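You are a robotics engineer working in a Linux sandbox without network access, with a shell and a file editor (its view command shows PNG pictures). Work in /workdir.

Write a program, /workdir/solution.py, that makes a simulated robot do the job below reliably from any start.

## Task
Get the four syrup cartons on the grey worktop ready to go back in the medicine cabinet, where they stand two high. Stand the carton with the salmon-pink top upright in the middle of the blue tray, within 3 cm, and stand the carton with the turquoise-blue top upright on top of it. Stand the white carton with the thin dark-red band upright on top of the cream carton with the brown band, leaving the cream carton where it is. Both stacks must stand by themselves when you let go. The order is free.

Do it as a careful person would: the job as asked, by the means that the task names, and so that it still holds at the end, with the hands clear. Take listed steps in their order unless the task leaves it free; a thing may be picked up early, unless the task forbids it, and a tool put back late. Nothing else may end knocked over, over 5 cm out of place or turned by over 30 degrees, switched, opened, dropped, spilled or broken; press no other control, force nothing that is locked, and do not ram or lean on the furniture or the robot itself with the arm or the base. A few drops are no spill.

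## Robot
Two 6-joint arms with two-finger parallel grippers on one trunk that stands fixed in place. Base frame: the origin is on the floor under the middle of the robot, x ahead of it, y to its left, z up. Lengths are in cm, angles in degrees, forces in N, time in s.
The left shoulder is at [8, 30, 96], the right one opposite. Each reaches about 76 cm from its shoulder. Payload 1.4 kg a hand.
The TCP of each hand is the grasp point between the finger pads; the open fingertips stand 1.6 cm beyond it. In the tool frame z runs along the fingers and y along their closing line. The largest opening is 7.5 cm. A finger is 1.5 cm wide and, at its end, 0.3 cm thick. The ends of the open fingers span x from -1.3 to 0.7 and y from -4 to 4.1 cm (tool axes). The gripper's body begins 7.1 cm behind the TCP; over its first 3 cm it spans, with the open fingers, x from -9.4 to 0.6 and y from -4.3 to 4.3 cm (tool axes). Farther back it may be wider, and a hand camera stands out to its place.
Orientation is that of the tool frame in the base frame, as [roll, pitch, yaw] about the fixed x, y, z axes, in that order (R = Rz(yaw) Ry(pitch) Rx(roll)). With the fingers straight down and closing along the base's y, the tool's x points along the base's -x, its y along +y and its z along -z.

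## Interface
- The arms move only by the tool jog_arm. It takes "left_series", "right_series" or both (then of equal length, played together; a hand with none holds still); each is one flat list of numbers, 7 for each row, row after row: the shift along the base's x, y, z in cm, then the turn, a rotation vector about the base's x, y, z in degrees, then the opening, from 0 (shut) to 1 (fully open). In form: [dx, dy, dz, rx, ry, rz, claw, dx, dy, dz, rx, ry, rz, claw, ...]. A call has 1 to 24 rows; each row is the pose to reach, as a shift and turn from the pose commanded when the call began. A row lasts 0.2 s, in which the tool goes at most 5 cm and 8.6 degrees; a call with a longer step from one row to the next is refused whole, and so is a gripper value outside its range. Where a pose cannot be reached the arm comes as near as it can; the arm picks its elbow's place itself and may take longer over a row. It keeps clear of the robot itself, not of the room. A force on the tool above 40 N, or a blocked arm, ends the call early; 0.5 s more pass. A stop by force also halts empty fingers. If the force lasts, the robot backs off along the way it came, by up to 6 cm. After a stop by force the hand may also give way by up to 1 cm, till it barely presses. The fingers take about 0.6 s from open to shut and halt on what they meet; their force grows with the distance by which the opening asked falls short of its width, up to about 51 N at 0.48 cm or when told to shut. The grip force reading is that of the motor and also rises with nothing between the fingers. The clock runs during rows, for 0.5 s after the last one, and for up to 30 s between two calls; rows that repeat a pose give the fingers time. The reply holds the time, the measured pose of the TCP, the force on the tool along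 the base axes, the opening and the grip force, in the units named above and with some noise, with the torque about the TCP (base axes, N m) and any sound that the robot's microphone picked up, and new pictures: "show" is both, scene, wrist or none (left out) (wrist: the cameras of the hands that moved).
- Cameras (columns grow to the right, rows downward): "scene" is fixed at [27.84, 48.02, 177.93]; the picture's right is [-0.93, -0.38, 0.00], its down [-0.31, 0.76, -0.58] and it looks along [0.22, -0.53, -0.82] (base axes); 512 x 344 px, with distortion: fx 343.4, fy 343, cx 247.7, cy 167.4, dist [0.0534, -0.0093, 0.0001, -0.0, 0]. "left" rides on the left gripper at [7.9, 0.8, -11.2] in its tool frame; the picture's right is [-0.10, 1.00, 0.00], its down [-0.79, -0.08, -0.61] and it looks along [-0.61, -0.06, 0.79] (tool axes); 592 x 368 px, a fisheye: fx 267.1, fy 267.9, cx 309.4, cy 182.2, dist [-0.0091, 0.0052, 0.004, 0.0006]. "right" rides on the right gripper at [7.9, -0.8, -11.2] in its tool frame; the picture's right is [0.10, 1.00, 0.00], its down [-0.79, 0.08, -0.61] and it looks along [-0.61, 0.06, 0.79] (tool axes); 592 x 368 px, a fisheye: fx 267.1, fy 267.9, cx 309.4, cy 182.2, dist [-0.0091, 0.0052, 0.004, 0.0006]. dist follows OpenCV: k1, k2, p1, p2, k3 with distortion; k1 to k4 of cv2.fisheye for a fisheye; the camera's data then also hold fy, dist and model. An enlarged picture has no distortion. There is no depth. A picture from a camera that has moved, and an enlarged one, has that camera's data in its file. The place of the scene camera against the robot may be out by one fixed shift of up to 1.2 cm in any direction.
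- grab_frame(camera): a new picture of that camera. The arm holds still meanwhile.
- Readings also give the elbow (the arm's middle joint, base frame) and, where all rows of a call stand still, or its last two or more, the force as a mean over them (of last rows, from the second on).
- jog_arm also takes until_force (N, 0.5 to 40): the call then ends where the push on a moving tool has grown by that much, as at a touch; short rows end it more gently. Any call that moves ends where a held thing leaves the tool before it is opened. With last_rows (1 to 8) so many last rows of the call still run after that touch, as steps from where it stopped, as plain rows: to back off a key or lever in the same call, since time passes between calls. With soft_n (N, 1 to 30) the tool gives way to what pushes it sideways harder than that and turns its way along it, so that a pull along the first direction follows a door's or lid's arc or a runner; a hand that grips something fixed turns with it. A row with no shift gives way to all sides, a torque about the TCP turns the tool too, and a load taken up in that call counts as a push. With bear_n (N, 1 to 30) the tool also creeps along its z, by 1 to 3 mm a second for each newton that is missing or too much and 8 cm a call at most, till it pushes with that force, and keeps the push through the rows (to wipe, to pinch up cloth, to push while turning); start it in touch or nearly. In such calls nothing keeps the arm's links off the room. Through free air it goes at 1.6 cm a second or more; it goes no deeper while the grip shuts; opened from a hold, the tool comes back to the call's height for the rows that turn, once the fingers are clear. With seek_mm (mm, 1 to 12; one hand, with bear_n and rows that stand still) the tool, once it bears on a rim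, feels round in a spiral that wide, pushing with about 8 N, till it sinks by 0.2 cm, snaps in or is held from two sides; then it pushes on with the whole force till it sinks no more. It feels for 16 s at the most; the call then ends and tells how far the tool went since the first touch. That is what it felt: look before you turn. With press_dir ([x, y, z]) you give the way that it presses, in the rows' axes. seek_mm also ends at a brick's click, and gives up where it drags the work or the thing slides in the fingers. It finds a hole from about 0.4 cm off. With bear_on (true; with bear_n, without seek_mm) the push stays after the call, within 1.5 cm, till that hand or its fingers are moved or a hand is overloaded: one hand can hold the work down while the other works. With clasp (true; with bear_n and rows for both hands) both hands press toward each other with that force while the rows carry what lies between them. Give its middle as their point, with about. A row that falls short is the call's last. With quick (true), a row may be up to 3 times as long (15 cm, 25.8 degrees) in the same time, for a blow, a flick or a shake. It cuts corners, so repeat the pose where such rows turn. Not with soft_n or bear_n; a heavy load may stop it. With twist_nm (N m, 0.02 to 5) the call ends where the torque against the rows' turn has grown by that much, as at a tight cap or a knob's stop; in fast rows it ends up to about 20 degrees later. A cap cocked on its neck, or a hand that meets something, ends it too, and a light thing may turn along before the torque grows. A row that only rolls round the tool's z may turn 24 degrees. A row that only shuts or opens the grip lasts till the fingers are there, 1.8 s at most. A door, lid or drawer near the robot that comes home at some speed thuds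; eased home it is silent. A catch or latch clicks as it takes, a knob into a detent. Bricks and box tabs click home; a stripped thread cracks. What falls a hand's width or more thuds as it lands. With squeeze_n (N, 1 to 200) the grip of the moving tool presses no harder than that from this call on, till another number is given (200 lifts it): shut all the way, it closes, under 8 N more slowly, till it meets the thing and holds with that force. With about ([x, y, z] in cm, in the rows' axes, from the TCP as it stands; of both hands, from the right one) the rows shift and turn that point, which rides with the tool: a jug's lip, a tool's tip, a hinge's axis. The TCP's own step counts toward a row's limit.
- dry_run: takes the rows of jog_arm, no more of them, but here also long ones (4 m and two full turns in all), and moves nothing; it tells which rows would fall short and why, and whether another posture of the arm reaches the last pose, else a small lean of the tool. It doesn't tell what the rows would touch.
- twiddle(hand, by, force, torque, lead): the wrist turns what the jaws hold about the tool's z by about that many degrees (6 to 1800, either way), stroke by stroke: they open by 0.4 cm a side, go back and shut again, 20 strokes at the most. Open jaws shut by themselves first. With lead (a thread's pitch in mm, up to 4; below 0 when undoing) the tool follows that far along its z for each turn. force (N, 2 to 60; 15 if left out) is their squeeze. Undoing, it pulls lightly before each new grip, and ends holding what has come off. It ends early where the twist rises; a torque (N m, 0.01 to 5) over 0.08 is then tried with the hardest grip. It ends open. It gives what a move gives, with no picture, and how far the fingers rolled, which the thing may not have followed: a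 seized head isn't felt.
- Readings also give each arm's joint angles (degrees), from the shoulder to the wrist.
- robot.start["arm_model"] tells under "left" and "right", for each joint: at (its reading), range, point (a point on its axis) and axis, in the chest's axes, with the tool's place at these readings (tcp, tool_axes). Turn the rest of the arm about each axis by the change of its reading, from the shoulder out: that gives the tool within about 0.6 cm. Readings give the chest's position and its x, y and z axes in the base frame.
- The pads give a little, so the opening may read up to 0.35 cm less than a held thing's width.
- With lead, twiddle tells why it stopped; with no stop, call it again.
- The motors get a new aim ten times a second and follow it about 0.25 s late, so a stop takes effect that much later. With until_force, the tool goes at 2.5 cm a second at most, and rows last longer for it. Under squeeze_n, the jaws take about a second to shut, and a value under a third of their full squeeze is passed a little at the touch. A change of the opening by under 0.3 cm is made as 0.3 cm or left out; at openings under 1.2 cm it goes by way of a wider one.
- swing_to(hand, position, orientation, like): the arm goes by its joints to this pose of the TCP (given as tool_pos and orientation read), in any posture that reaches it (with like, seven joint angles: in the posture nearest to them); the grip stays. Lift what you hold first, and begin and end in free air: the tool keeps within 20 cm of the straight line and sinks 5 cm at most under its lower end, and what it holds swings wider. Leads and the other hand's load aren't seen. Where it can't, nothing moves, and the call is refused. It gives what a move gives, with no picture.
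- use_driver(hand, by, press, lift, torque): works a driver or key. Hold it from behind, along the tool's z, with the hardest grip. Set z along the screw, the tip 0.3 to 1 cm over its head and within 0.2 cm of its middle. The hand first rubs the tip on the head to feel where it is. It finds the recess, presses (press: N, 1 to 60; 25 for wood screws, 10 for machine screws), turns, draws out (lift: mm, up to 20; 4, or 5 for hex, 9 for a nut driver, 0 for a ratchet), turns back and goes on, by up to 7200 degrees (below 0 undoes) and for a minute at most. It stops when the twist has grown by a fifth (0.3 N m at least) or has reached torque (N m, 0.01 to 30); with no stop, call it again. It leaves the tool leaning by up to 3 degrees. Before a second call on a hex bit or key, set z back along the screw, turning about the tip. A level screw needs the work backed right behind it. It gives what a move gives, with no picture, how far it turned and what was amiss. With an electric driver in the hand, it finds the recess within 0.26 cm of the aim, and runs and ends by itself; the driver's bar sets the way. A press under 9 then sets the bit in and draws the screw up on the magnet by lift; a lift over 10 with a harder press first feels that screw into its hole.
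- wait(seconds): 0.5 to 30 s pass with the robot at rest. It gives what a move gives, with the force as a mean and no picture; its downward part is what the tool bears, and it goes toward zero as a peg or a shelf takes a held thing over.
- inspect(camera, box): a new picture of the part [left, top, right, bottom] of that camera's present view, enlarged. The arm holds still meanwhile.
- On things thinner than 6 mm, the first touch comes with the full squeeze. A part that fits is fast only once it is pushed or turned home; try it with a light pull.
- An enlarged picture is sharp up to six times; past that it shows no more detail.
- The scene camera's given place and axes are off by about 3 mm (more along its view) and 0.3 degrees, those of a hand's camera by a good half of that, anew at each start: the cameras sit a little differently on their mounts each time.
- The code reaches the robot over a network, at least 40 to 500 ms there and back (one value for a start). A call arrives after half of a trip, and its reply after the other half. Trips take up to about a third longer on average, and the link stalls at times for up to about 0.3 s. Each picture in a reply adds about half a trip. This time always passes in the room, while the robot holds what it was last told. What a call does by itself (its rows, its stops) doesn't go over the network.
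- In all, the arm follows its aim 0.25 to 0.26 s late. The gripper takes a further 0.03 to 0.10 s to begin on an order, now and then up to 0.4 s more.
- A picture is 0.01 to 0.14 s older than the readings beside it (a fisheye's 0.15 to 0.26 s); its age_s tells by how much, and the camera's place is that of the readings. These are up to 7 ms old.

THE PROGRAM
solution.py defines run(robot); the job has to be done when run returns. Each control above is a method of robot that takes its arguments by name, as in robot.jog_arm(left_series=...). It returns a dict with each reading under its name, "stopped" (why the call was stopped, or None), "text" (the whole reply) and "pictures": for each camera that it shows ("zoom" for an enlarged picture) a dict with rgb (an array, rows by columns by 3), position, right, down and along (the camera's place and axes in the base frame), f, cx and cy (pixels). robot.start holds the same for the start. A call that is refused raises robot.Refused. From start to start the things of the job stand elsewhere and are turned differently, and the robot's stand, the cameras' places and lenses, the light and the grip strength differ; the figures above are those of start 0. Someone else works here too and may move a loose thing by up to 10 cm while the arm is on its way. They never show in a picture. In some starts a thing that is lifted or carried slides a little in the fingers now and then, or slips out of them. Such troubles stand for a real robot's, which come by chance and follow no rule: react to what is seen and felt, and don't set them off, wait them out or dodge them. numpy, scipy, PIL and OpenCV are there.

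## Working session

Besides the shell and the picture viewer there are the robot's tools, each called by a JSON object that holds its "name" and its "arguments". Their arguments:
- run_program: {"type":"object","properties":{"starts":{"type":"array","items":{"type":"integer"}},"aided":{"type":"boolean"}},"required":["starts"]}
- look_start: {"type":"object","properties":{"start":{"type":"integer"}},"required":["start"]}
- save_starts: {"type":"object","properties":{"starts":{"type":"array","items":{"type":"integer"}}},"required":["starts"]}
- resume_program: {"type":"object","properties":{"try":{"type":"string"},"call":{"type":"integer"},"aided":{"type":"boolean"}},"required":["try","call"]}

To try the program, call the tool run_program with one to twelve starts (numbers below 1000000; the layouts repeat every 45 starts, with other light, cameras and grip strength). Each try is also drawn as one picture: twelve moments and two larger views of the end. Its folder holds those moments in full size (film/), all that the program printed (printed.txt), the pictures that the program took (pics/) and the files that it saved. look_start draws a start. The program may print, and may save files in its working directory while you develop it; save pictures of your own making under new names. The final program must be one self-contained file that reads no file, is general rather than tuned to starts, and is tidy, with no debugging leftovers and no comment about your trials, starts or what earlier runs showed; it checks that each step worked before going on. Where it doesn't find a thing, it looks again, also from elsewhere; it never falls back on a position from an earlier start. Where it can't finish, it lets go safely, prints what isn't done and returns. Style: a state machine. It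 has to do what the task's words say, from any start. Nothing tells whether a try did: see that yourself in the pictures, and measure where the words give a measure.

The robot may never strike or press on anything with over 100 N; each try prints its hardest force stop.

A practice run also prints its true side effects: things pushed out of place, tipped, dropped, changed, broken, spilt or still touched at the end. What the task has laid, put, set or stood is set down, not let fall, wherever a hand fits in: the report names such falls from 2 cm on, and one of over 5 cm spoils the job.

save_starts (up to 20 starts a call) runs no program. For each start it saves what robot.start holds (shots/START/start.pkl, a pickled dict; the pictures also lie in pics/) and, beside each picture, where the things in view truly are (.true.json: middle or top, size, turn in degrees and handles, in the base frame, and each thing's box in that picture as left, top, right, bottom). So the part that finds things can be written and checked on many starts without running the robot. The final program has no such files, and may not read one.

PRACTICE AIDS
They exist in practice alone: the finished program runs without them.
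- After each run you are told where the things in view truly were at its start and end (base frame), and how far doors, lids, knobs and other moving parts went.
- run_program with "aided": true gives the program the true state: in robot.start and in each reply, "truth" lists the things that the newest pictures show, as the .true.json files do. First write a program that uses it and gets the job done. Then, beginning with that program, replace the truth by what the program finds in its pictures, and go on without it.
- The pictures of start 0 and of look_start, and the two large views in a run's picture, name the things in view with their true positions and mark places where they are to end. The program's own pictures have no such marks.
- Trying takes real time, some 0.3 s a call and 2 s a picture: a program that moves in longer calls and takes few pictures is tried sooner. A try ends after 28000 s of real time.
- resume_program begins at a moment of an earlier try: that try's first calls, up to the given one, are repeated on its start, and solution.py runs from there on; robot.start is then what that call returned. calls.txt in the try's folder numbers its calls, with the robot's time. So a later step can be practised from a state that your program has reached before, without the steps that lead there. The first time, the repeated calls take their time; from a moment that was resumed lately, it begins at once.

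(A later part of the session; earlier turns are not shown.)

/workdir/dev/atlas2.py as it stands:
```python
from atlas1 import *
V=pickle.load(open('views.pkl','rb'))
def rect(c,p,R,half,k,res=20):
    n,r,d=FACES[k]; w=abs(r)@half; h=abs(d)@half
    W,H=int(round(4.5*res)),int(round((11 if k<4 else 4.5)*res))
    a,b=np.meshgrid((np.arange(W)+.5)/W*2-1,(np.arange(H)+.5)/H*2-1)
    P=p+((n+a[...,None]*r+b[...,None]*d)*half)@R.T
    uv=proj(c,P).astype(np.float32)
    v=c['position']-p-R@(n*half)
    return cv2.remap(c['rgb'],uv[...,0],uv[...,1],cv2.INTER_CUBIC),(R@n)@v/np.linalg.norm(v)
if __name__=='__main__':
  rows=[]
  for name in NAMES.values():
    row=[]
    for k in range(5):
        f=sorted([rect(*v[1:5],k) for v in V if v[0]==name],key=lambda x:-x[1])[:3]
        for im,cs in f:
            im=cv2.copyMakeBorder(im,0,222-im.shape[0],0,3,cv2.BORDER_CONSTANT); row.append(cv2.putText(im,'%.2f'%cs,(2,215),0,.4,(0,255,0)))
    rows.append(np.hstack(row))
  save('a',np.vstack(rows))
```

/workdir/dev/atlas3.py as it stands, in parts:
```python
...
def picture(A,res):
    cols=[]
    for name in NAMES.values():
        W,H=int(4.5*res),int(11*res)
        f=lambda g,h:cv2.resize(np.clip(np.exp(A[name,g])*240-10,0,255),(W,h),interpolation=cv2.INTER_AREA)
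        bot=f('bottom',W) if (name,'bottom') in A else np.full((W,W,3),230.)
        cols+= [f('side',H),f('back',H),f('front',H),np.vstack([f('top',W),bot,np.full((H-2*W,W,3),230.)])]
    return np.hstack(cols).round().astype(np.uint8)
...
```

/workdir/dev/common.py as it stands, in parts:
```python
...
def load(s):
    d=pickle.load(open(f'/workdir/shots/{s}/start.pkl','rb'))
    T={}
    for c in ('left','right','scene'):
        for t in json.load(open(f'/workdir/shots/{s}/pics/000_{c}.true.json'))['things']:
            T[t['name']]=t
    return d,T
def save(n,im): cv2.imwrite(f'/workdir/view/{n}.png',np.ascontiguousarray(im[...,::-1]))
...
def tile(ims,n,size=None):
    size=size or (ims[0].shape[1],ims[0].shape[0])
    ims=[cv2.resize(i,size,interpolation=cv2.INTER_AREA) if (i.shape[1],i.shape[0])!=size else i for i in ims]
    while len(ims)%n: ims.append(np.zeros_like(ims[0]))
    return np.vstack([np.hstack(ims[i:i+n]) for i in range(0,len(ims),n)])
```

```bash
cd /workdir && cat src/vision0.py && cat dev/common.py && cat dev/lib0.py
```

```text
import base64, cv2, numpy as np
from scipy.spatial.transform import Rotation
WORKTOP=87.0
SIZES={"pink": (4.4, 11.4), "turquoise": (4.5, 11.0), "white": (4.6, 10.7), "cream": (4.7, 10.7)}
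TEXELS=8
def turn(v): return Rotation.from_rotvec(v,degrees=True).as_matrix()
def frame(p=(0,0,0),R=np.eye(3)):
    T=np.eye(4); T[:3,:3]=R; T[:3,3]=p; return T
def apply(T,P): return P@T[:3,:3].T+T[:3,3]
def offset(A,B):
    return np.r_[B[:3,3]-A[:3,3],Rotation.from_matrix(B[:3,:3]@A[:3,:3].T).as_rotvec(degrees=True)]
def moved(T,x): return frame(T[:3,3]+x[:3],turn(x[3:])@T[:3,:3])
def unit(v): return v/np.linalg.norm(v,axis=-1,keepdims=True)
def opponent(rgb):
    return np.log(rgb.astype(np.float32)+10)@np.float32([[.33,1,-.5],[.34,-1,-.5],[.33,0,1]])
def blur(a,s): return cv2.GaussianBlur(a,(0,0),s,borderType=cv2.BORDER_CONSTANT)
class View:
    def __init__(s,pic):
        s.pic=pic
        s.pose=frame(pic['position'],Rotation.from_matrix(np.column_stack([pic['right'],pic['down'],pic['along']])).as_matrix())
        s.image=opponent(pic['rgb']); s.cache={}
    @property
    def eye(s): return s.pose[:3,3]
    def pixels(s,P):
        c=s.pic; q=(P-s.eye)@s.pose[:3,:3]; xy=q[...,:2]; r=np.linalg.norm(xy,axis=-1,keepdims=True)+1e-9
        k=c.get('dist')
        if c.get('model')=='fisheye':
            a=np.minimum(np.arctan2(r,q[...,2:]),1.5); rd=a*np.polyval([*k[3::-1],1],a*a)
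        else:
            a=np.minimum(r/np.maximum(q[...,2:],1e-3),2); rd=a if k is None else a*np.polyval([k[1],k[0],1],a*a)
        return (xy*(rd/r)*[c['f'],c.get('fy',c['f'])]+[c['cx'],c['cy']]).astype(np.float32)
    def sample(s,P,spacing):
        """colours at the points (rows x cols x 3), smoothed to suit their spacing, and which are in the picture"""
        uv=s.pixels(P); size=spacing*s.pic['f']/np.linalg.norm(P.reshape(-1,3)[::7].mean(0)-s.eye)
        level=int(round(2*np.log2(max(size,1))))
        if level not in s.cache: s.cache[level]=cv2.GaussianBlur(s.image,(0,0),.4*2**(level/2)) if level else s.image
        h,w=s.image.shape[:2]
        inside=(uv[...,0]>1)&(uv[...,0]<w-2)&(uv[...,1]>1)&(uv[...,1]<h-2)
        if s.pic.get('model')=='fisheye': inside&=np.hypot(uv[...,0]-s.pic['cx'],uv[...,1]-s.pic['cy'])<1.08*s.pic['f']
        return cv2.remap(s.cache[level],uv,None,cv2.INTER_LINEAR),inside
class Face:
    def __init__(s,half,axes,rgb):
        s.normal,s.right,s.down=np.array(axes,float); s.centre=s.normal*half
        s.size=2*np.array([abs(s.right)@half,abs(s.down)@half])
        h,w=rgb.shape[:2]; a,b=np.meshgrid((np.arange(w)+.5)/w-.5,(np.arange(h)+.5)/h-.5)
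        P=s.centre+a[...,None]*s.size[0]*s.right+b[...,None]*s.size[1]*s.down
        s.points=P[1:-1,1:-1]; s.print=opponent(rgb)[1:-1,1:-1]; s.pitch=s.size/[w,h]
        n=(7,int(round(7*h/w)))
        s.dots=cv2.resize(s.points,n,interpolation=cv2.INTER_AREA).reshape(-1,3)
        s.tones=cv2.resize(s.print,n,interpolation=cv2.INTER_AREA).reshape(-1,3)
    def facing(s,T,eye): return unit(eye-apply(T,s.centre))@T[:3,:3]@s.normal
class Carton:
    def __init__(s,name,sheet):
        w,h=SIZES[name]; s.name=name; s.half=np.array([w,w,h])/2; n=sheet.shape[1]//4
        side,back,front,ends=np.split(sheet,4,axis=1)
        s.faces=[Face(s.half,a,p) for a,p in (
            (((1,0,0),(0,1,0),(0,0,-1)),side),(((0,1,0),(-1,0,0),(0,0,-1)),back),(((-1,0,0),(0,-1,0),(0,0,-1)),side),
            (((0,-1,0),(1,0,0),(0,0,-1)),front),(((0,0,1),(0,1,0),(1,0,0)),ends[:n]))]
def load_cartons(sheet):
    return {n:Carton(n,s) for n,s in zip(SIZES,np.split(sheet,4,axis=1))}
def hidden(eye,P,boxes):
    out=np.zeros(P.shape[:-1],bool)
    for T,half in boxes:
        o=(eye-T[:3,3])@T[:3,:3]; d=(P-eye)@T[:3,:3]+1e-9
        a,b=(-half-o)/d,(half-o)/d
        near,far=np.minimum(a,b).max(-1),np.maximum(a,b).min(-1)
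        out|=(near<far)&(near<.995)&(far>0)
    return out
def compare(view,carton,T,scale,boxes=()):
    """normal equations, matched area, area in view"""
    H,g,good,total=np.zeros((6,6)),np.zeros(6),0,1e-6; R=T[:3,:3]; s=scale*TEXELS
    for f in carton.faces:
        cos=f.facing(T,view.eye)
        if cos<.2: continue
        P=apply(T,f.points); seen,ok=view.sample(P,1/TEXELS); ok&=~hidden(view.eye,P,boxes)
        if ok.mean()<.08: continue
        m=np.repeat(ok[...,None],3,2).astype(np.float32); wide=2.5*s+2
        m1,m2=blur(m,s)+1e-4,blur(m,wide)+1e-4
        A,B=(blur(x*m,s)/m1-blur(x*m,wide)/m2 for x in (seen,f.print))
        aa,bb,ab=np.moveaxis(blur(np.dstack([(A*A).sum(2),(B*B).sum(2),(A*B).sum(2)])*m,wide)/m2,2,0)
        gain=np.sqrt((aa+1e-5)/(bb+1e-5))
        ncc=ab/np.sqrt((aa+2e-5)*(bb+2e-5))*np.minimum(1,np.minimum(gain*4,2.5/gain))
        worth=ok*bb/(bb+3e-4)*f.pitch.prod()*cos
        good+=(worth*np.clip(ncc,0,1)**2).sum(); total+=worth.sum()
        w=worth*np.clip(ncc,0,1)**2/(1.08-np.clip(ncc,0,1)**2)/(bb+3e-4)/(12*scale**2)
        ray=P-view.eye; n=R@f.normal; lever=np.radians(P-T[:3,3])
        grad=np.gradient(B,f.pitch[1],axis=0)[...,None]*(R@f.down)+np.gradient(B,f.pitch[0],axis=1)[...,None]*(R@f.right)
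        grad=grad-((grad*ray[:,:,None]).sum(-1)/(ray@n)[...,None])[...,None]*n
        J=np.concatenate([grad,np.cross(lever[:,:,None],grad)],-1).reshape(-1,6); Jw=J*np.repeat(w.ravel(),3)[:,None]
        H+=Jw.T@J; g+=Jw.T@(B-A/gain[...,None]).ravel()
    return H,g,good,total
def refine(view,carton,T,prior,sigma,boxes=(),scales=(.45,.25,.13),its=5):
    L=np.diag(1/np.square(sigma))
    for scale in scales:
        for _ in range(its):
            H,g,good,total=compare(view,carton,T,scale,boxes)
            x=np.linalg.solve(H+L,g-L@offset(prior,T))
            x*=min(1,1.5*scale/(np.abs(x*[1,1,1,.08,.08,.08]).max()+1e-9))
            T=moved(T,x)
            if np.abs(x*[1,1,1,.08,.08,.08]).max()<.08*scale: break
    return T,H,good/total,good
def likeness(view,carton,poses,boxes=()):
    """coarse score of many poses (N x 4 x 4)"""
    score=np.zeros(len(poses)); area=np.zeros(len(poses))+2
    for f in carton.faces:
        cos=(unit(view.eye-poses[:,:3,3]-poses[:,:3,:3]@f.centre)*(poses[:,:3,:3]@f.normal)).sum(1); k=cos>.2
        if not k.any(): continue
        P=f.dots@poses[k,:3,:3].transpose(0,2,1)+poses[k,None,:3,3]
        A,ok=view.sample(P,.6); m=(ok&~hidden(view.eye,P,boxes))[...,None]; n=m.sum(1,keepdims=True)+1e-6
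        A,B=((x-(x*m).sum(1,keepdims=True)/n)*m for x in (A,f.tones))
        aa,bb,ab=((x*y).sum((1,2))/n.ravel() for x,y in ((A,A),(B,B),(A,B)))
        w=cos[k]*m.mean((1,2))*f.size.prod()
        score[k]+=w*2*ab/(aa+bb+2e-3); area[k]+=w
    return score/area
import pickle, json, numpy as np, cv2
def load(s):
    d=pickle.load(open(f'/workdir/shots/{s}/start.pkl','rb'))
    T={}
    for c in ('left','right','scene'):
        for t in json.load(open(f'/workdir/shots/{s}/pics/000_{c}.true.json'))['things']:
            T[t['name']]=t
    return d,T
def save(n,im): cv2.imwrite(f'/workdir/view/{n}.png',np.ascontiguousarray(im[...,::-1]))
import glob,sys
def runlog(path): return pickle.load(open(path+'/log.pkl','rb'))
def truth_of(log):
    T={}
    for e in log:
        for t in e[1].get('truth',[]): T.setdefault(t['name'],t)
    return T
def tile(ims,n,size=None):
    size=size or (ims[0].shape[1],ims[0].shape[0])
    ims=[cv2.resize(i,size,interpolation=cv2.INTER_AREA) if (i.shape[1],i.shape[0])!=size else i for i in ims]
    while len(ims)%n: ims.append(np.zeros_like(ims[0]))
    return np.vstack([np.hstack(ims[i:i+n]) for i in range(0,len(ims),n)])
import numpy as np, pickle, time, os, sys
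from scipy.spatial.transform import Rotation as Rot
SIDE={'left':1,'right':-1}
def tool(pitch,yaw):
    p,y=np.radians([pitch,yaw])
    z=np.array([np.cos(p)*np.cos(y),np.cos(p)*np.sin(y),-np.sin(p)])
    yy=np.array([-np.sin(y),np.cos(y),0])
    return np.column_stack([np.cross(yy,z),yy,z])
def ik(h,p,R):
    w=np.array(p)-R@[4.4,0,16.63]-[6,30*SIDE[h],96]
    az=np.arctan2(w[1],w[0]); rad=np.array([np.cos(az),np.sin(az),0]); n=np.array([-rad[1],rad[0],0])
    z=R[:,2]; e3=np.arctan2(z[2],z@rad); q5=np.arcsin(z@n)
    a,b=w@rad-2-7.4*np.cos(e3),w[2]-7.4*np.sin(e3); D=np.hypot(a,b)
    c=(D*D-26.4**2-25.224**2)/(2*26.4*25.224); bend=np.arccos(np.clip(c,-1,1))
    e1=np.arctan2(b,a)+np.arctan2(25.224*np.sin(bend),26.4+25.224*np.cos(bend))
    q2=90-np.degrees(e1); q3=np.degrees(bend)+13.76; q4=90-q2-q3-np.degrees(e3)
    ok=c<0.997 and -86<q2<116 and q3<170 and abs(q4)<86 and abs(np.degrees(q5))<80
    return ok,np.round([np.degrees(az),q2,q3,q4,np.degrees(q5),51.62-D],1)
def project(c,P):
    d=np.atleast_2d(P)-c['position']
    x,y,z=d@c['right'],d@c['down'],d@c['along']
    x,y=x/z,y/z; r=x*x+y*y; k=1+c['dist'][0]*r+c['dist'][1]*r*r
    return np.c_[c['f']*x*k+c['cx'],c['fy']*y*k+c['cy']]
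class Rig:
    def __init__(s,robot):
        s.robot=robot; s.log=[]; st=s.last=robot.start; s.sc=st['pictures']['scene']
        s.cmd={h:s.pose(h) for h in SIDE}; s.claw={h:1 for h in SIDE}
        s.T={t['name']:t for t in st.get('truth',[])}
        s.log.append(('start',st,dict(s.cmd)))
    def pose(s,h):
        return np.array(s.last[h+'_tool_pos']),Rot.from_euler('xyz',s.last[h+'_orientation'],degrees=True).as_matrix()
    def rec(s,tag,r):
        s.log.append((tag,r,dict(s.cmd)))
        if 'left_tool_pos' in r: s.last=r
        for t in r.get('truth',[]): s.T[t['name']]=t
        return r
    def rows(s,h,p,R,claw,n=None,step=3):
        p0,R0=s.cmd[h]; dp=np.array(p)-p0; rv=Rot.from_matrix(R@R0.T).as_rotvec(degrees=True)
        n=n or min(22,int(max(np.linalg.norm(dp)/step,np.linalg.norm(rv)/6))+1)
        for i in range(1,n+1):
            ok,q=ik(h,p0+dp*i/n,Rot.from_rotvec(rv*i/n,degrees=True).as_matrix()@R0)
            if not ok: print('IK!',h,i,n,q)
        return [float(v) for i in list(range(1,n+1))+[n,n] for v in (*dp*i/n,*rv*i/n,claw)]
    def go(s,h,p,R,claw=None,n=None,step=3,**k):
        if claw is not None: s.claw[h]=claw
        r=s.robot.jog_arm(**{h+'_series':s.rows(h,p,R,s.claw[h],n,step)},**k); s.cmd[h]=(np.array(p,float),R)
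        s.rec(f'go {h}',r); q,Q=s.pose(h)
        print(len(s.log)-1,'t',r['t'],h,np.round(p,2),'err',np.round(q-p,2),np.round(Rot.from_matrix(Q@R.T).as_rotvec(degrees=True),1),'F',r[h+'_ft_force'],'open',r[h+'_opening'],r[h+'_gripper_force'],r['stopped'],[l for l in r['text'].split('\n') if 'reach' in l or 'heard' in l])
        return r
    def zoom(s,P,w,tag):
        u,v=project(s.sc,P)[0]; H,W=s.sc['rgb'].shape[:2]; hh=w*H/W
        l=int(np.clip(u-w/2,0,W-w)); t=int(np.clip(v-hh/2,0,H-hh))
        return s.rec(tag,s.robot.inspect(camera='scene',box=[l,t,int(l+w),int(t+hh)]))
    def park(s):
        for h,y in SIDE.items():
            p,R=s.cmd[h]
            if p[2]<100: s.go(h,[p[0],p[1],101],tool(86,0))
            s.go(h,[24,31*y,106],tool(65,0))
    def save(s): pickle.dump(s.log,open('log.pkl','wb'))
```

```bash
cd /workdir && cat dev/atlas1.py dev/atlas3.py dev/atlas5.py dev/handerr.py dev/errfit.py; cat runs/006_start1/calls.txt | head -20
```

```text
from common import *
from scipy.spatial.transform import Rotation as Rot
from scipy.optimize import minimize
from scipy.ndimage import map_coordinates
NAMES={'vitamin C syrup carton':'pink','multivitamin carton':'turquoise','allergy syrup carton':'white','cough syrup carton':'cream'}
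def proj(c,P):
    d=P-c['position']; z=d@c['along']
    return np.stack([c['f']*(d@c['right'])/z+c['cx'],c['f']*(d@c['down'])/z+c['cy']],-1)
# normal, right, down
FACES=np.array([[[1,0,0],[0,1,0],[0,0,-1]],[[0,1,0],[-1,0,0],[0,0,-1]],[[-1,0,0],[0,-1,0],[0,0,-1]],[[0,-1,0],[1,0,0],[0,0,-1]],[[0,0,1],[0,1,0],[1,0,0]]],float)
def edges(c,p,R,half):
    E=set()
    for n,r,d in FACES:
        if (R@n)@(c['position']-p-R@(n*half))>12:
            q=[tuple(n+a*r+b*d) for a,b in((-1,-1),(1,-1),(1,1),(-1,1))]
            for i in range(4): E.add(tuple(sorted((q[i],q[(i+1)%4]))))
    return np.array(list(E))
def score(c,im,p,R,half,E):
    uv=proj(c,p+(E*half)@R.T); t=np.linspace(.04,.96,48)[None,:,None]
    pts=uv[:,:1]*(1-t)+uv[:,1:]*t; d=uv[:,1]-uv[:,0]; L=np.linalg.norm(d,axis=1); n=np.c_[-d[:,1],d[:,0]]/L[:,None]
    f=lambda q:np.stack([map_coordinates(im[...,k],[q[...,1],q[...,0]],order=1,mode='nearest') for k in range(3)],-1)
    g=(f(pts+n[:,None])-f(pts-n[:,None])).reshape(len(E),6,8,3).mean(2)
    return (np.sqrt(np.linalg.norm(g,axis=-1)).mean(1)*L).sum()/L.sum()
if __name__=='__main__':
  out=[]
  for path in sorted(glob.glob('../runs/006_*')):
    L=runlog(path); T=truth_of(L); V=[]
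    for tag,r,_ in L:
        if tag in NAMES:
            c=r['pictures']['zoom']; t=T[tag]; im=cv2.GaussianBlur(np.log(c['rgb'].astype(np.float32)+10)*100,(0,0),1.0)
            p=np.array(t['centre']); half=np.array(t['size'])/2; R=Rot.from_euler('z',t['yaw'],degrees=True).as_matrix()
            V.append((tag,c,im,p,R,half,edges(c,p,R,half)))
    c=V[0][1]
    best=max(((sum(score(c,im,p+a*c['right']+b*c['down'],R,half,E) for _,c,im,p,R,half,E in V),a,b) for a in np.arange(-2,2,.12) for b in np.arange(-2,2,.12)))
    print(path,np.round(best,2))
    for tag,c,im,p,R,half,E in V:
        mk=lambda x:(p+x[0]*c['right']+x[1]*c['down']+x[3]*5*(p-c['position'])/np.linalg.norm(p-c['position']),Rot.from_euler('z',x[2]*10,degrees=True).as_matrix()@R)
        b=max(((score(c,im,*mk([a,b,0,0]),half,E),a,b) for a in best[1]+np.arange(-.4,.41,.05) for b in best[2]+np.arange(-.4,.41,.05)))
        x0=np.array([b[1],b[2],0,0])
        o=minimize(lambda x:-score(c,im,*mk(x),half,E),x0,method='Nelder-Mead',options=dict(initial_simplex=np.vstack([x0,x0+np.eye(4)*.05]),xatol=1e-3,fatol=1e-4))
        print('   ',NAMES[tag],np.round(o.x*[1,1,10,5],2),round(-o.fun,2))
        out.append((NAMES[tag],c,*mk(o.x),half,path))
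  pickle.dump(out,open('views.pkl','wb'))
# average the rectified faces into an atlas (log colour, smooth light removed)
from atlas1 import *
from atlas2 import rect
RES=20
def basis(H,W):
    a,b=np.meshgrid(np.linspace(-1,1,W),np.linspace(-1,1,H))
    return np.stack([a*0+1,a,b,b*b,b**3,a*b] if H>W*1.5 else [a*0+1,a,b],-1).reshape(H*W,-1)
def light(L,T):
    B=basis(*L.shape[:2]); Ls=cv2.GaussianBlur(L,(0,0),2); Ts=cv2.GaussianBlur(T,(0,0),2)
    D=(Ls-Ts).reshape(-1,3); r=np.linalg.norm(D-np.median(D,0),axis=1); w=1/(1+(r/.15)**2)**2
    for it in range(12):
        c=np.linalg.lstsq(B*w[:,None]**.5,D*w[:,None]**.5,rcond=None)[0]; r=np.linalg.norm(D-B@c,axis=1); w=1/(1+(r/.15)**2)**2
    return (B@c).reshape(L.shape).astype(np.float32),cv2.erode(w.reshape(L.shape[:2]).astype(np.float32),np.ones((5,5)))
def flatten(T):
    B=basis(*T.shape[:2]); D=cv2.dilate(cv2.GaussianBlur(T,(0,0),.8),np.ones((5,5))).reshape(-1,3); w=np.ones(len(D))
    B=B if T.shape[0]>T.shape[1]*1.5 else B[:,:1]
    for it in range(40):
        c=np.linalg.lstsq(B*w[:,None]**.5,D*w[:,None]**.5,rcond=None)[0]; r=(D-B@c).mean(1); w=np.where(r>0,1,.3/(1+(r/.04)**2)**2)
    return (T-(B@c).reshape(T.shape)).astype(np.float32)
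def build(V,old=None):
    A={}
    for name in NAMES.values():
        for g,ks in (('side',(0,2)),('back',(1,)),('front',(3,)),('top',(4,))):
            F=[]
            for v in V:
                if v[0]!=name or (old is None and v[5].endswith('start9')): continue
                for k in ks:
                    im,cs=rect(*v[1:5],k,RES)
                    if cs>.25 and im.mean()>45 and im.max(2).min()>0: F.append((np.log(im.astype(np.float32)+10),cs*min(1.5,v[1]['f']/np.linalg.norm(v[1]['position']-v[2])/20)))
            T=np.median([f-np.median(f,(0,1)) for f,_ in F],0).astype(np.float32) if old is None else old[name,g]
            if old is None and g=='back':
                T=sorted(F,key=lambda f:np.abs(cv2.GaussianBlur(f[0]-f[0].mean((0,1))-A[name,'side']+A[name,'side'].mean((0,1)),(0,0),4))[...,0].std()-.1*f[1])[0][0]
            for it in range(3):
                S=0;Wt=0
                for f,cs in F:
                    l,w=light(f,T); w=(w*cs**2*min(1,w.mean()/.6)**4+1e-6)[...,None]; S=S+(f-l)*w; Wt=Wt+w
                T=(S/Wt).astype(np.float32)
            A[name,g]=flatten(T); print(name,g,len(F),end='; ')
    return A
def picture(A,res):
    cols=[]
    for name in NAMES.values():
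        W,H=int(4.5*res),int(11*res)
        f=lambda g,h:cv2.resize(np.clip(np.exp(A[name,g])*240-10,0,255),(W,h),interpolation=cv2.INTER_AREA)
        bot=f('bottom',W) if (name,'bottom') in A else np.full((W,W,3),230.)
        cols+= [f('side',H),f('back',H),f('front',H),np.vstack([f('top',W),bot,np.full((H-2*W,W,3),230.)])]
    return np.hstack(cols).round().astype(np.uint8)
if __name__=='__main__':
    A=build(pickle.load(open('views.pkl','rb'))); pickle.dump(A,open('atlas.pkl','wb'))
    save('a',picture(A,20)); cv2.imwrite('atlas.jpg',picture(A,8)[...,::-1],[cv2.IMWRITE_JPEG_QUALITY,75,cv2.IMWRITE_JPEG_OPTIMIZE,1])
from handerr import *
import os; os.environ['OMP_NUM_THREADS']='1'
A=pickle.load(open('atlas5.pkl','rb'))
runs=[(p,runlog(p)) for p in sorted(glob.glob('../runs/00[67]_*'))]
state={}
def bundle(C,path,L):
    Ts=truth_poses(truth_of(L)); V={NAMES[t]:View(r['pictures']['zoom']) for t,r,_ in L if t in NAMES}
    eye=V['pink'].eye; names=list(Ts)
    if path not in state:
        v=V['pink']; g=np.array([v.pose[:3,:3]@[a,b,0] for a in np.arange(-2,2.1,.2) for b in np.arange(-2,2.1,.2)])
        s=sum(likeness(V[n],C[n],np.array([frame(d)@Ts[n] for d in g])) for n in names)
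        state[path]=np.r_[g[s.argmax()],np.zeros(27)]
    x=state[path]; Lm=np.diag(1/np.r_[[.7]*3,[.2]*3,np.tile([.04,.04,.02,.05,.05,.4],4)]**2)
    for scale in (.25,.13,.13):
        for it in range(2):
            H=Lm.copy(); g=-Lm@x; X=about(eye,x[:6]); out=[]
            cur={n:X@moved(Ts[n],x[6+6*i:12+6*i]) for i,n in enumerate(names)}
            for i,n in enumerate(names):
                h,gg,good,tot=compare(V[n],C[n],cur[n],scale,[(U,C[m].half) for m,U in cur.items() if m!=n])
                J=np.zeros((6,30)); J[:,:6]=np.eye(6); J[:3,3:6]=-skew(cur[n][:3,3]-eye)*np.pi/180; J[:,6+6*i:12+6*i]=np.eye(6)
                H+=.3*J.T@h@J; g+=.3*J.T@gg
                if good/tot>.4: out.append((n,V[n].pic,cur[n][:3,3],cur[n][:3,:3],C[n].half,path))
            x=x+np.linalg.solve(H,g)
    state[path]=x
    return out
for it in range(3):
    C=load_cartons(picture(A,8)); V2=[]
    for p,L in runs: V2+=bundle(C,p,L)
    X=np.array(list(state.values())); al=np.array([L[0][1]['pictures']['scene']['along'] for p,L in runs]); b=(X[:,:3]*al).sum(1).mean()
    V2=[(n,c,p-b*unit(p-c['position']),R,h,pa) for n,c,p,R,h,pa in V2]
    A=build(V2,A); print()
    X=np.array(list(state.values())); al=np.array([L[0][1]['pictures']['scene']['along'] for p,L in runs])
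    print('along',(X[:,:3]*al).sum(1).mean(),'sd',X[:,:6].std(0),X[:,6:].reshape(-1,6).std(0))
pickle.dump(A,open('atlas5.pkl','wb')); pickle.dump(state,open('scene_err.pkl','wb')); pickle.dump(V2,open('views5.pkl','wb')); save('a',picture(A,20))
import sys; sys.path.insert(0,'../src')
from vision0 import *
from atlas3 import *
np.set_printoptions(precision=2,suppress=True,linewidth=170)
def skew(v): return np.cross(np.eye(3),v)
def about(c,x): return frame(c+x[:3],turn(x[3:]))@frame(-c)
def register(v,C,Ts,c,sigma,X=None,scales=(.6,.45,.25,.13),search=True):
    """world twist X about c so that X@T matches the picture"""
    x=np.zeros(6)
    if search:
        g=np.array([[a,b,d] for a in np.arange(-7,7.1,1.) for b in np.arange(-7,7.1,1.) for d in (-5,-2.5,0,2.5,5)])@v.pose[:3,:3].T
        Xs=np.array([about(c,np.r_[0,0,0,w]) for w in g])
        s=sum(likeness(v,C[n],Xs@T) for n,T in Ts.items()); x[3:]=g[s.argmax()]
    L=np.diag(1/np.square(sigma))
    for scale in scales:
        for it in range(5):
            H=L.copy(); g=-L@x; X=about(c,x); Q={}
            for n,T in Ts.items():
                T2=X@T; h,gg,good,tot=compare(v,C[n],T2,scale,[(X@U,C[m].half) for m,U in Ts.items() if m!=n])
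                A=np.eye(6); A[:3,3:]=-skew(T2[:3,3]-c-x[:3])*np.pi/180
                H+=A.T@h@A; g+=A.T@gg; Q[n]=(round(good/tot,2),round(good))
            x=x+np.linalg.solve(H,g)
    return x,H,Q
def truth_poses(T):
    return {NAMES[k]:frame(t['centre'],turn([0,0,t['yaw']])) for k,t in T.items() if k in NAMES}
if __name__=='__main__':
  C=load_cartons(picture(pickle.load(open('atlas2.pkl','rb')),8))
  for path in sorted(glob.glob('../runs/006_*')):
    L=runlog(path); Ts=truth_poses(truth_of(L))
    for tag,r,_ in L:
        if tag.startswith('go') and r.get('pictures'):
            h=tag[3:]; v=View(r['pictures'][h]); c=np.array(r[h+'_tool_pos'])
            x,H,Q=register(v,C,Ts,c,[2,2,2,6,6,6])
            R=Rotation.from_euler('xyz',r[h+'_orientation'],degrees=True).as_matrix()
            print(path[-7:],h[0],'dp',-x[:3],'drot(tool)',-R.T@x[3:],'sd',np.sqrt(np.diag(np.linalg.inv(H)))[[0,2,4]],[q[0].item() for q in Q.values()])
from handerr import *
D=pickle.load(open('hand.pkl','rb'))
def screws(h,q):
    s=1 if h=='left' else -1
    az=-s*q[0]; Rz=turn([0,0,az]); n=Rz[:,1]; rad=Rz[:,0]; o=np.array([6,30*s,96.]); p2=o+2*rad
    d=lambda e:rad*np.cos(np.radians(e))+np.array([0,0,np.sin(np.radians(e))])
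    e1=90-q[1]; e2=e1-q[3]+13.76; e3=90-q[1]-q[3]-q[4]
    p3=p2+26.4*d(e1); p4=p3+25.224*d(e2); p5=p4+7.4*d(e3)
    return [o,p2,p3,p4,p5,p5],[np.array([0,0,1.]),n,n,n,np.cross(n,d(e3))]
groups={}
for d in D:
    if d[8]>=2 and d[7]>45: groups.setdefault((d[0],d[2]),[]).append(d)
for model in ('tool','joint','joint+shift','joint+tool'):
  res=[];ps=[]
  for k,G in groups.items():
    if len(G)<4: continue
    Js=[];ys=[]
    for path,i,h,q,Tr,Tt,H,_,_ in G:
        P,A=screws(h,q); A.append(Tr[:3,2]); c=Tr[:3,3]
        Jq=np.array([np.r_[np.cross(a,c-p)*np.pi/180,a] for p,a in zip(P,A)]).T
        Jt=np.kron(np.eye(2),Tr[:3,:3]); Jb=np.eye(6)[:,:3]
        Js.append({'tool':Jt,'joint':Jq,'joint+shift':np.c_[Jq,Jb],'joint+tool':np.c_[Jq,Jt]}[model]); ys.append(offset(Tr,Tt))
    W=np.diag(1/np.array([.1,.1,.1,.3,.3,.3])); Js=np.array(Js); ys=np.array(ys)
    pr={'tool':[1,1,1,4,4,4],'joint':[1,1,2,3,3,4],'joint+shift':[1,1,2,3,3,4,.3,.3,.3],'joint+tool':[1,1,2,3,3,4,.2,.2,.2,.3,.3,.3]}[model]
    def solve(idx):
        J=np.vstack(W@Js[idx]); y=(ys[idx]@W).ravel(); return np.linalg.solve(J.T@J+np.diag(1/np.square(pr)),J.T@y)
    for j in range(len(G)): res.append(ys[j]-Js[j]@solve([i for i in range(len(G)) if i!=j]))
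    ps.append(solve(list(range(len(G)))))
  print(model,'leave-one-out rms',np.sqrt((np.array(res)**2).mean(0)))
  if model=='joint+tool': print(np.array(ps))
1 1.9 s jog_arm
2 4.3 s jog_arm
3 6.5 s jog_arm
4 8.9 s jog_arm
5 9.2 s grab_frame
6 9.6 s inspect
7 10.0 s inspect
8 10.5 s inspect
9 10.9 s inspect
10 11.3 s inspect
11 13.9 s jog_arm
12 16.2 s jog_arm
13 19.4 s jog_arm
14 21.8 s jog_arm
15 24.1 s jog_arm
16 27.3 s jog_arm
```

View /workdir/start0/pics/000_scene.png

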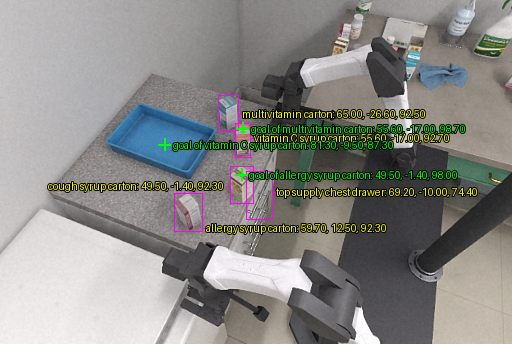

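```bash
cd /workdir/dev && python -c "
from atlas3 import *
A=pickle.load(open('atlas5.pkl','rb')); save('a',picture(A,20))
ims=[load(s)[0]['pictures']['scene']['rgb'] for s in (3,11,21,30,35,44)]
save('b',tile(ims,3))
"
```

```text
(no output)
```

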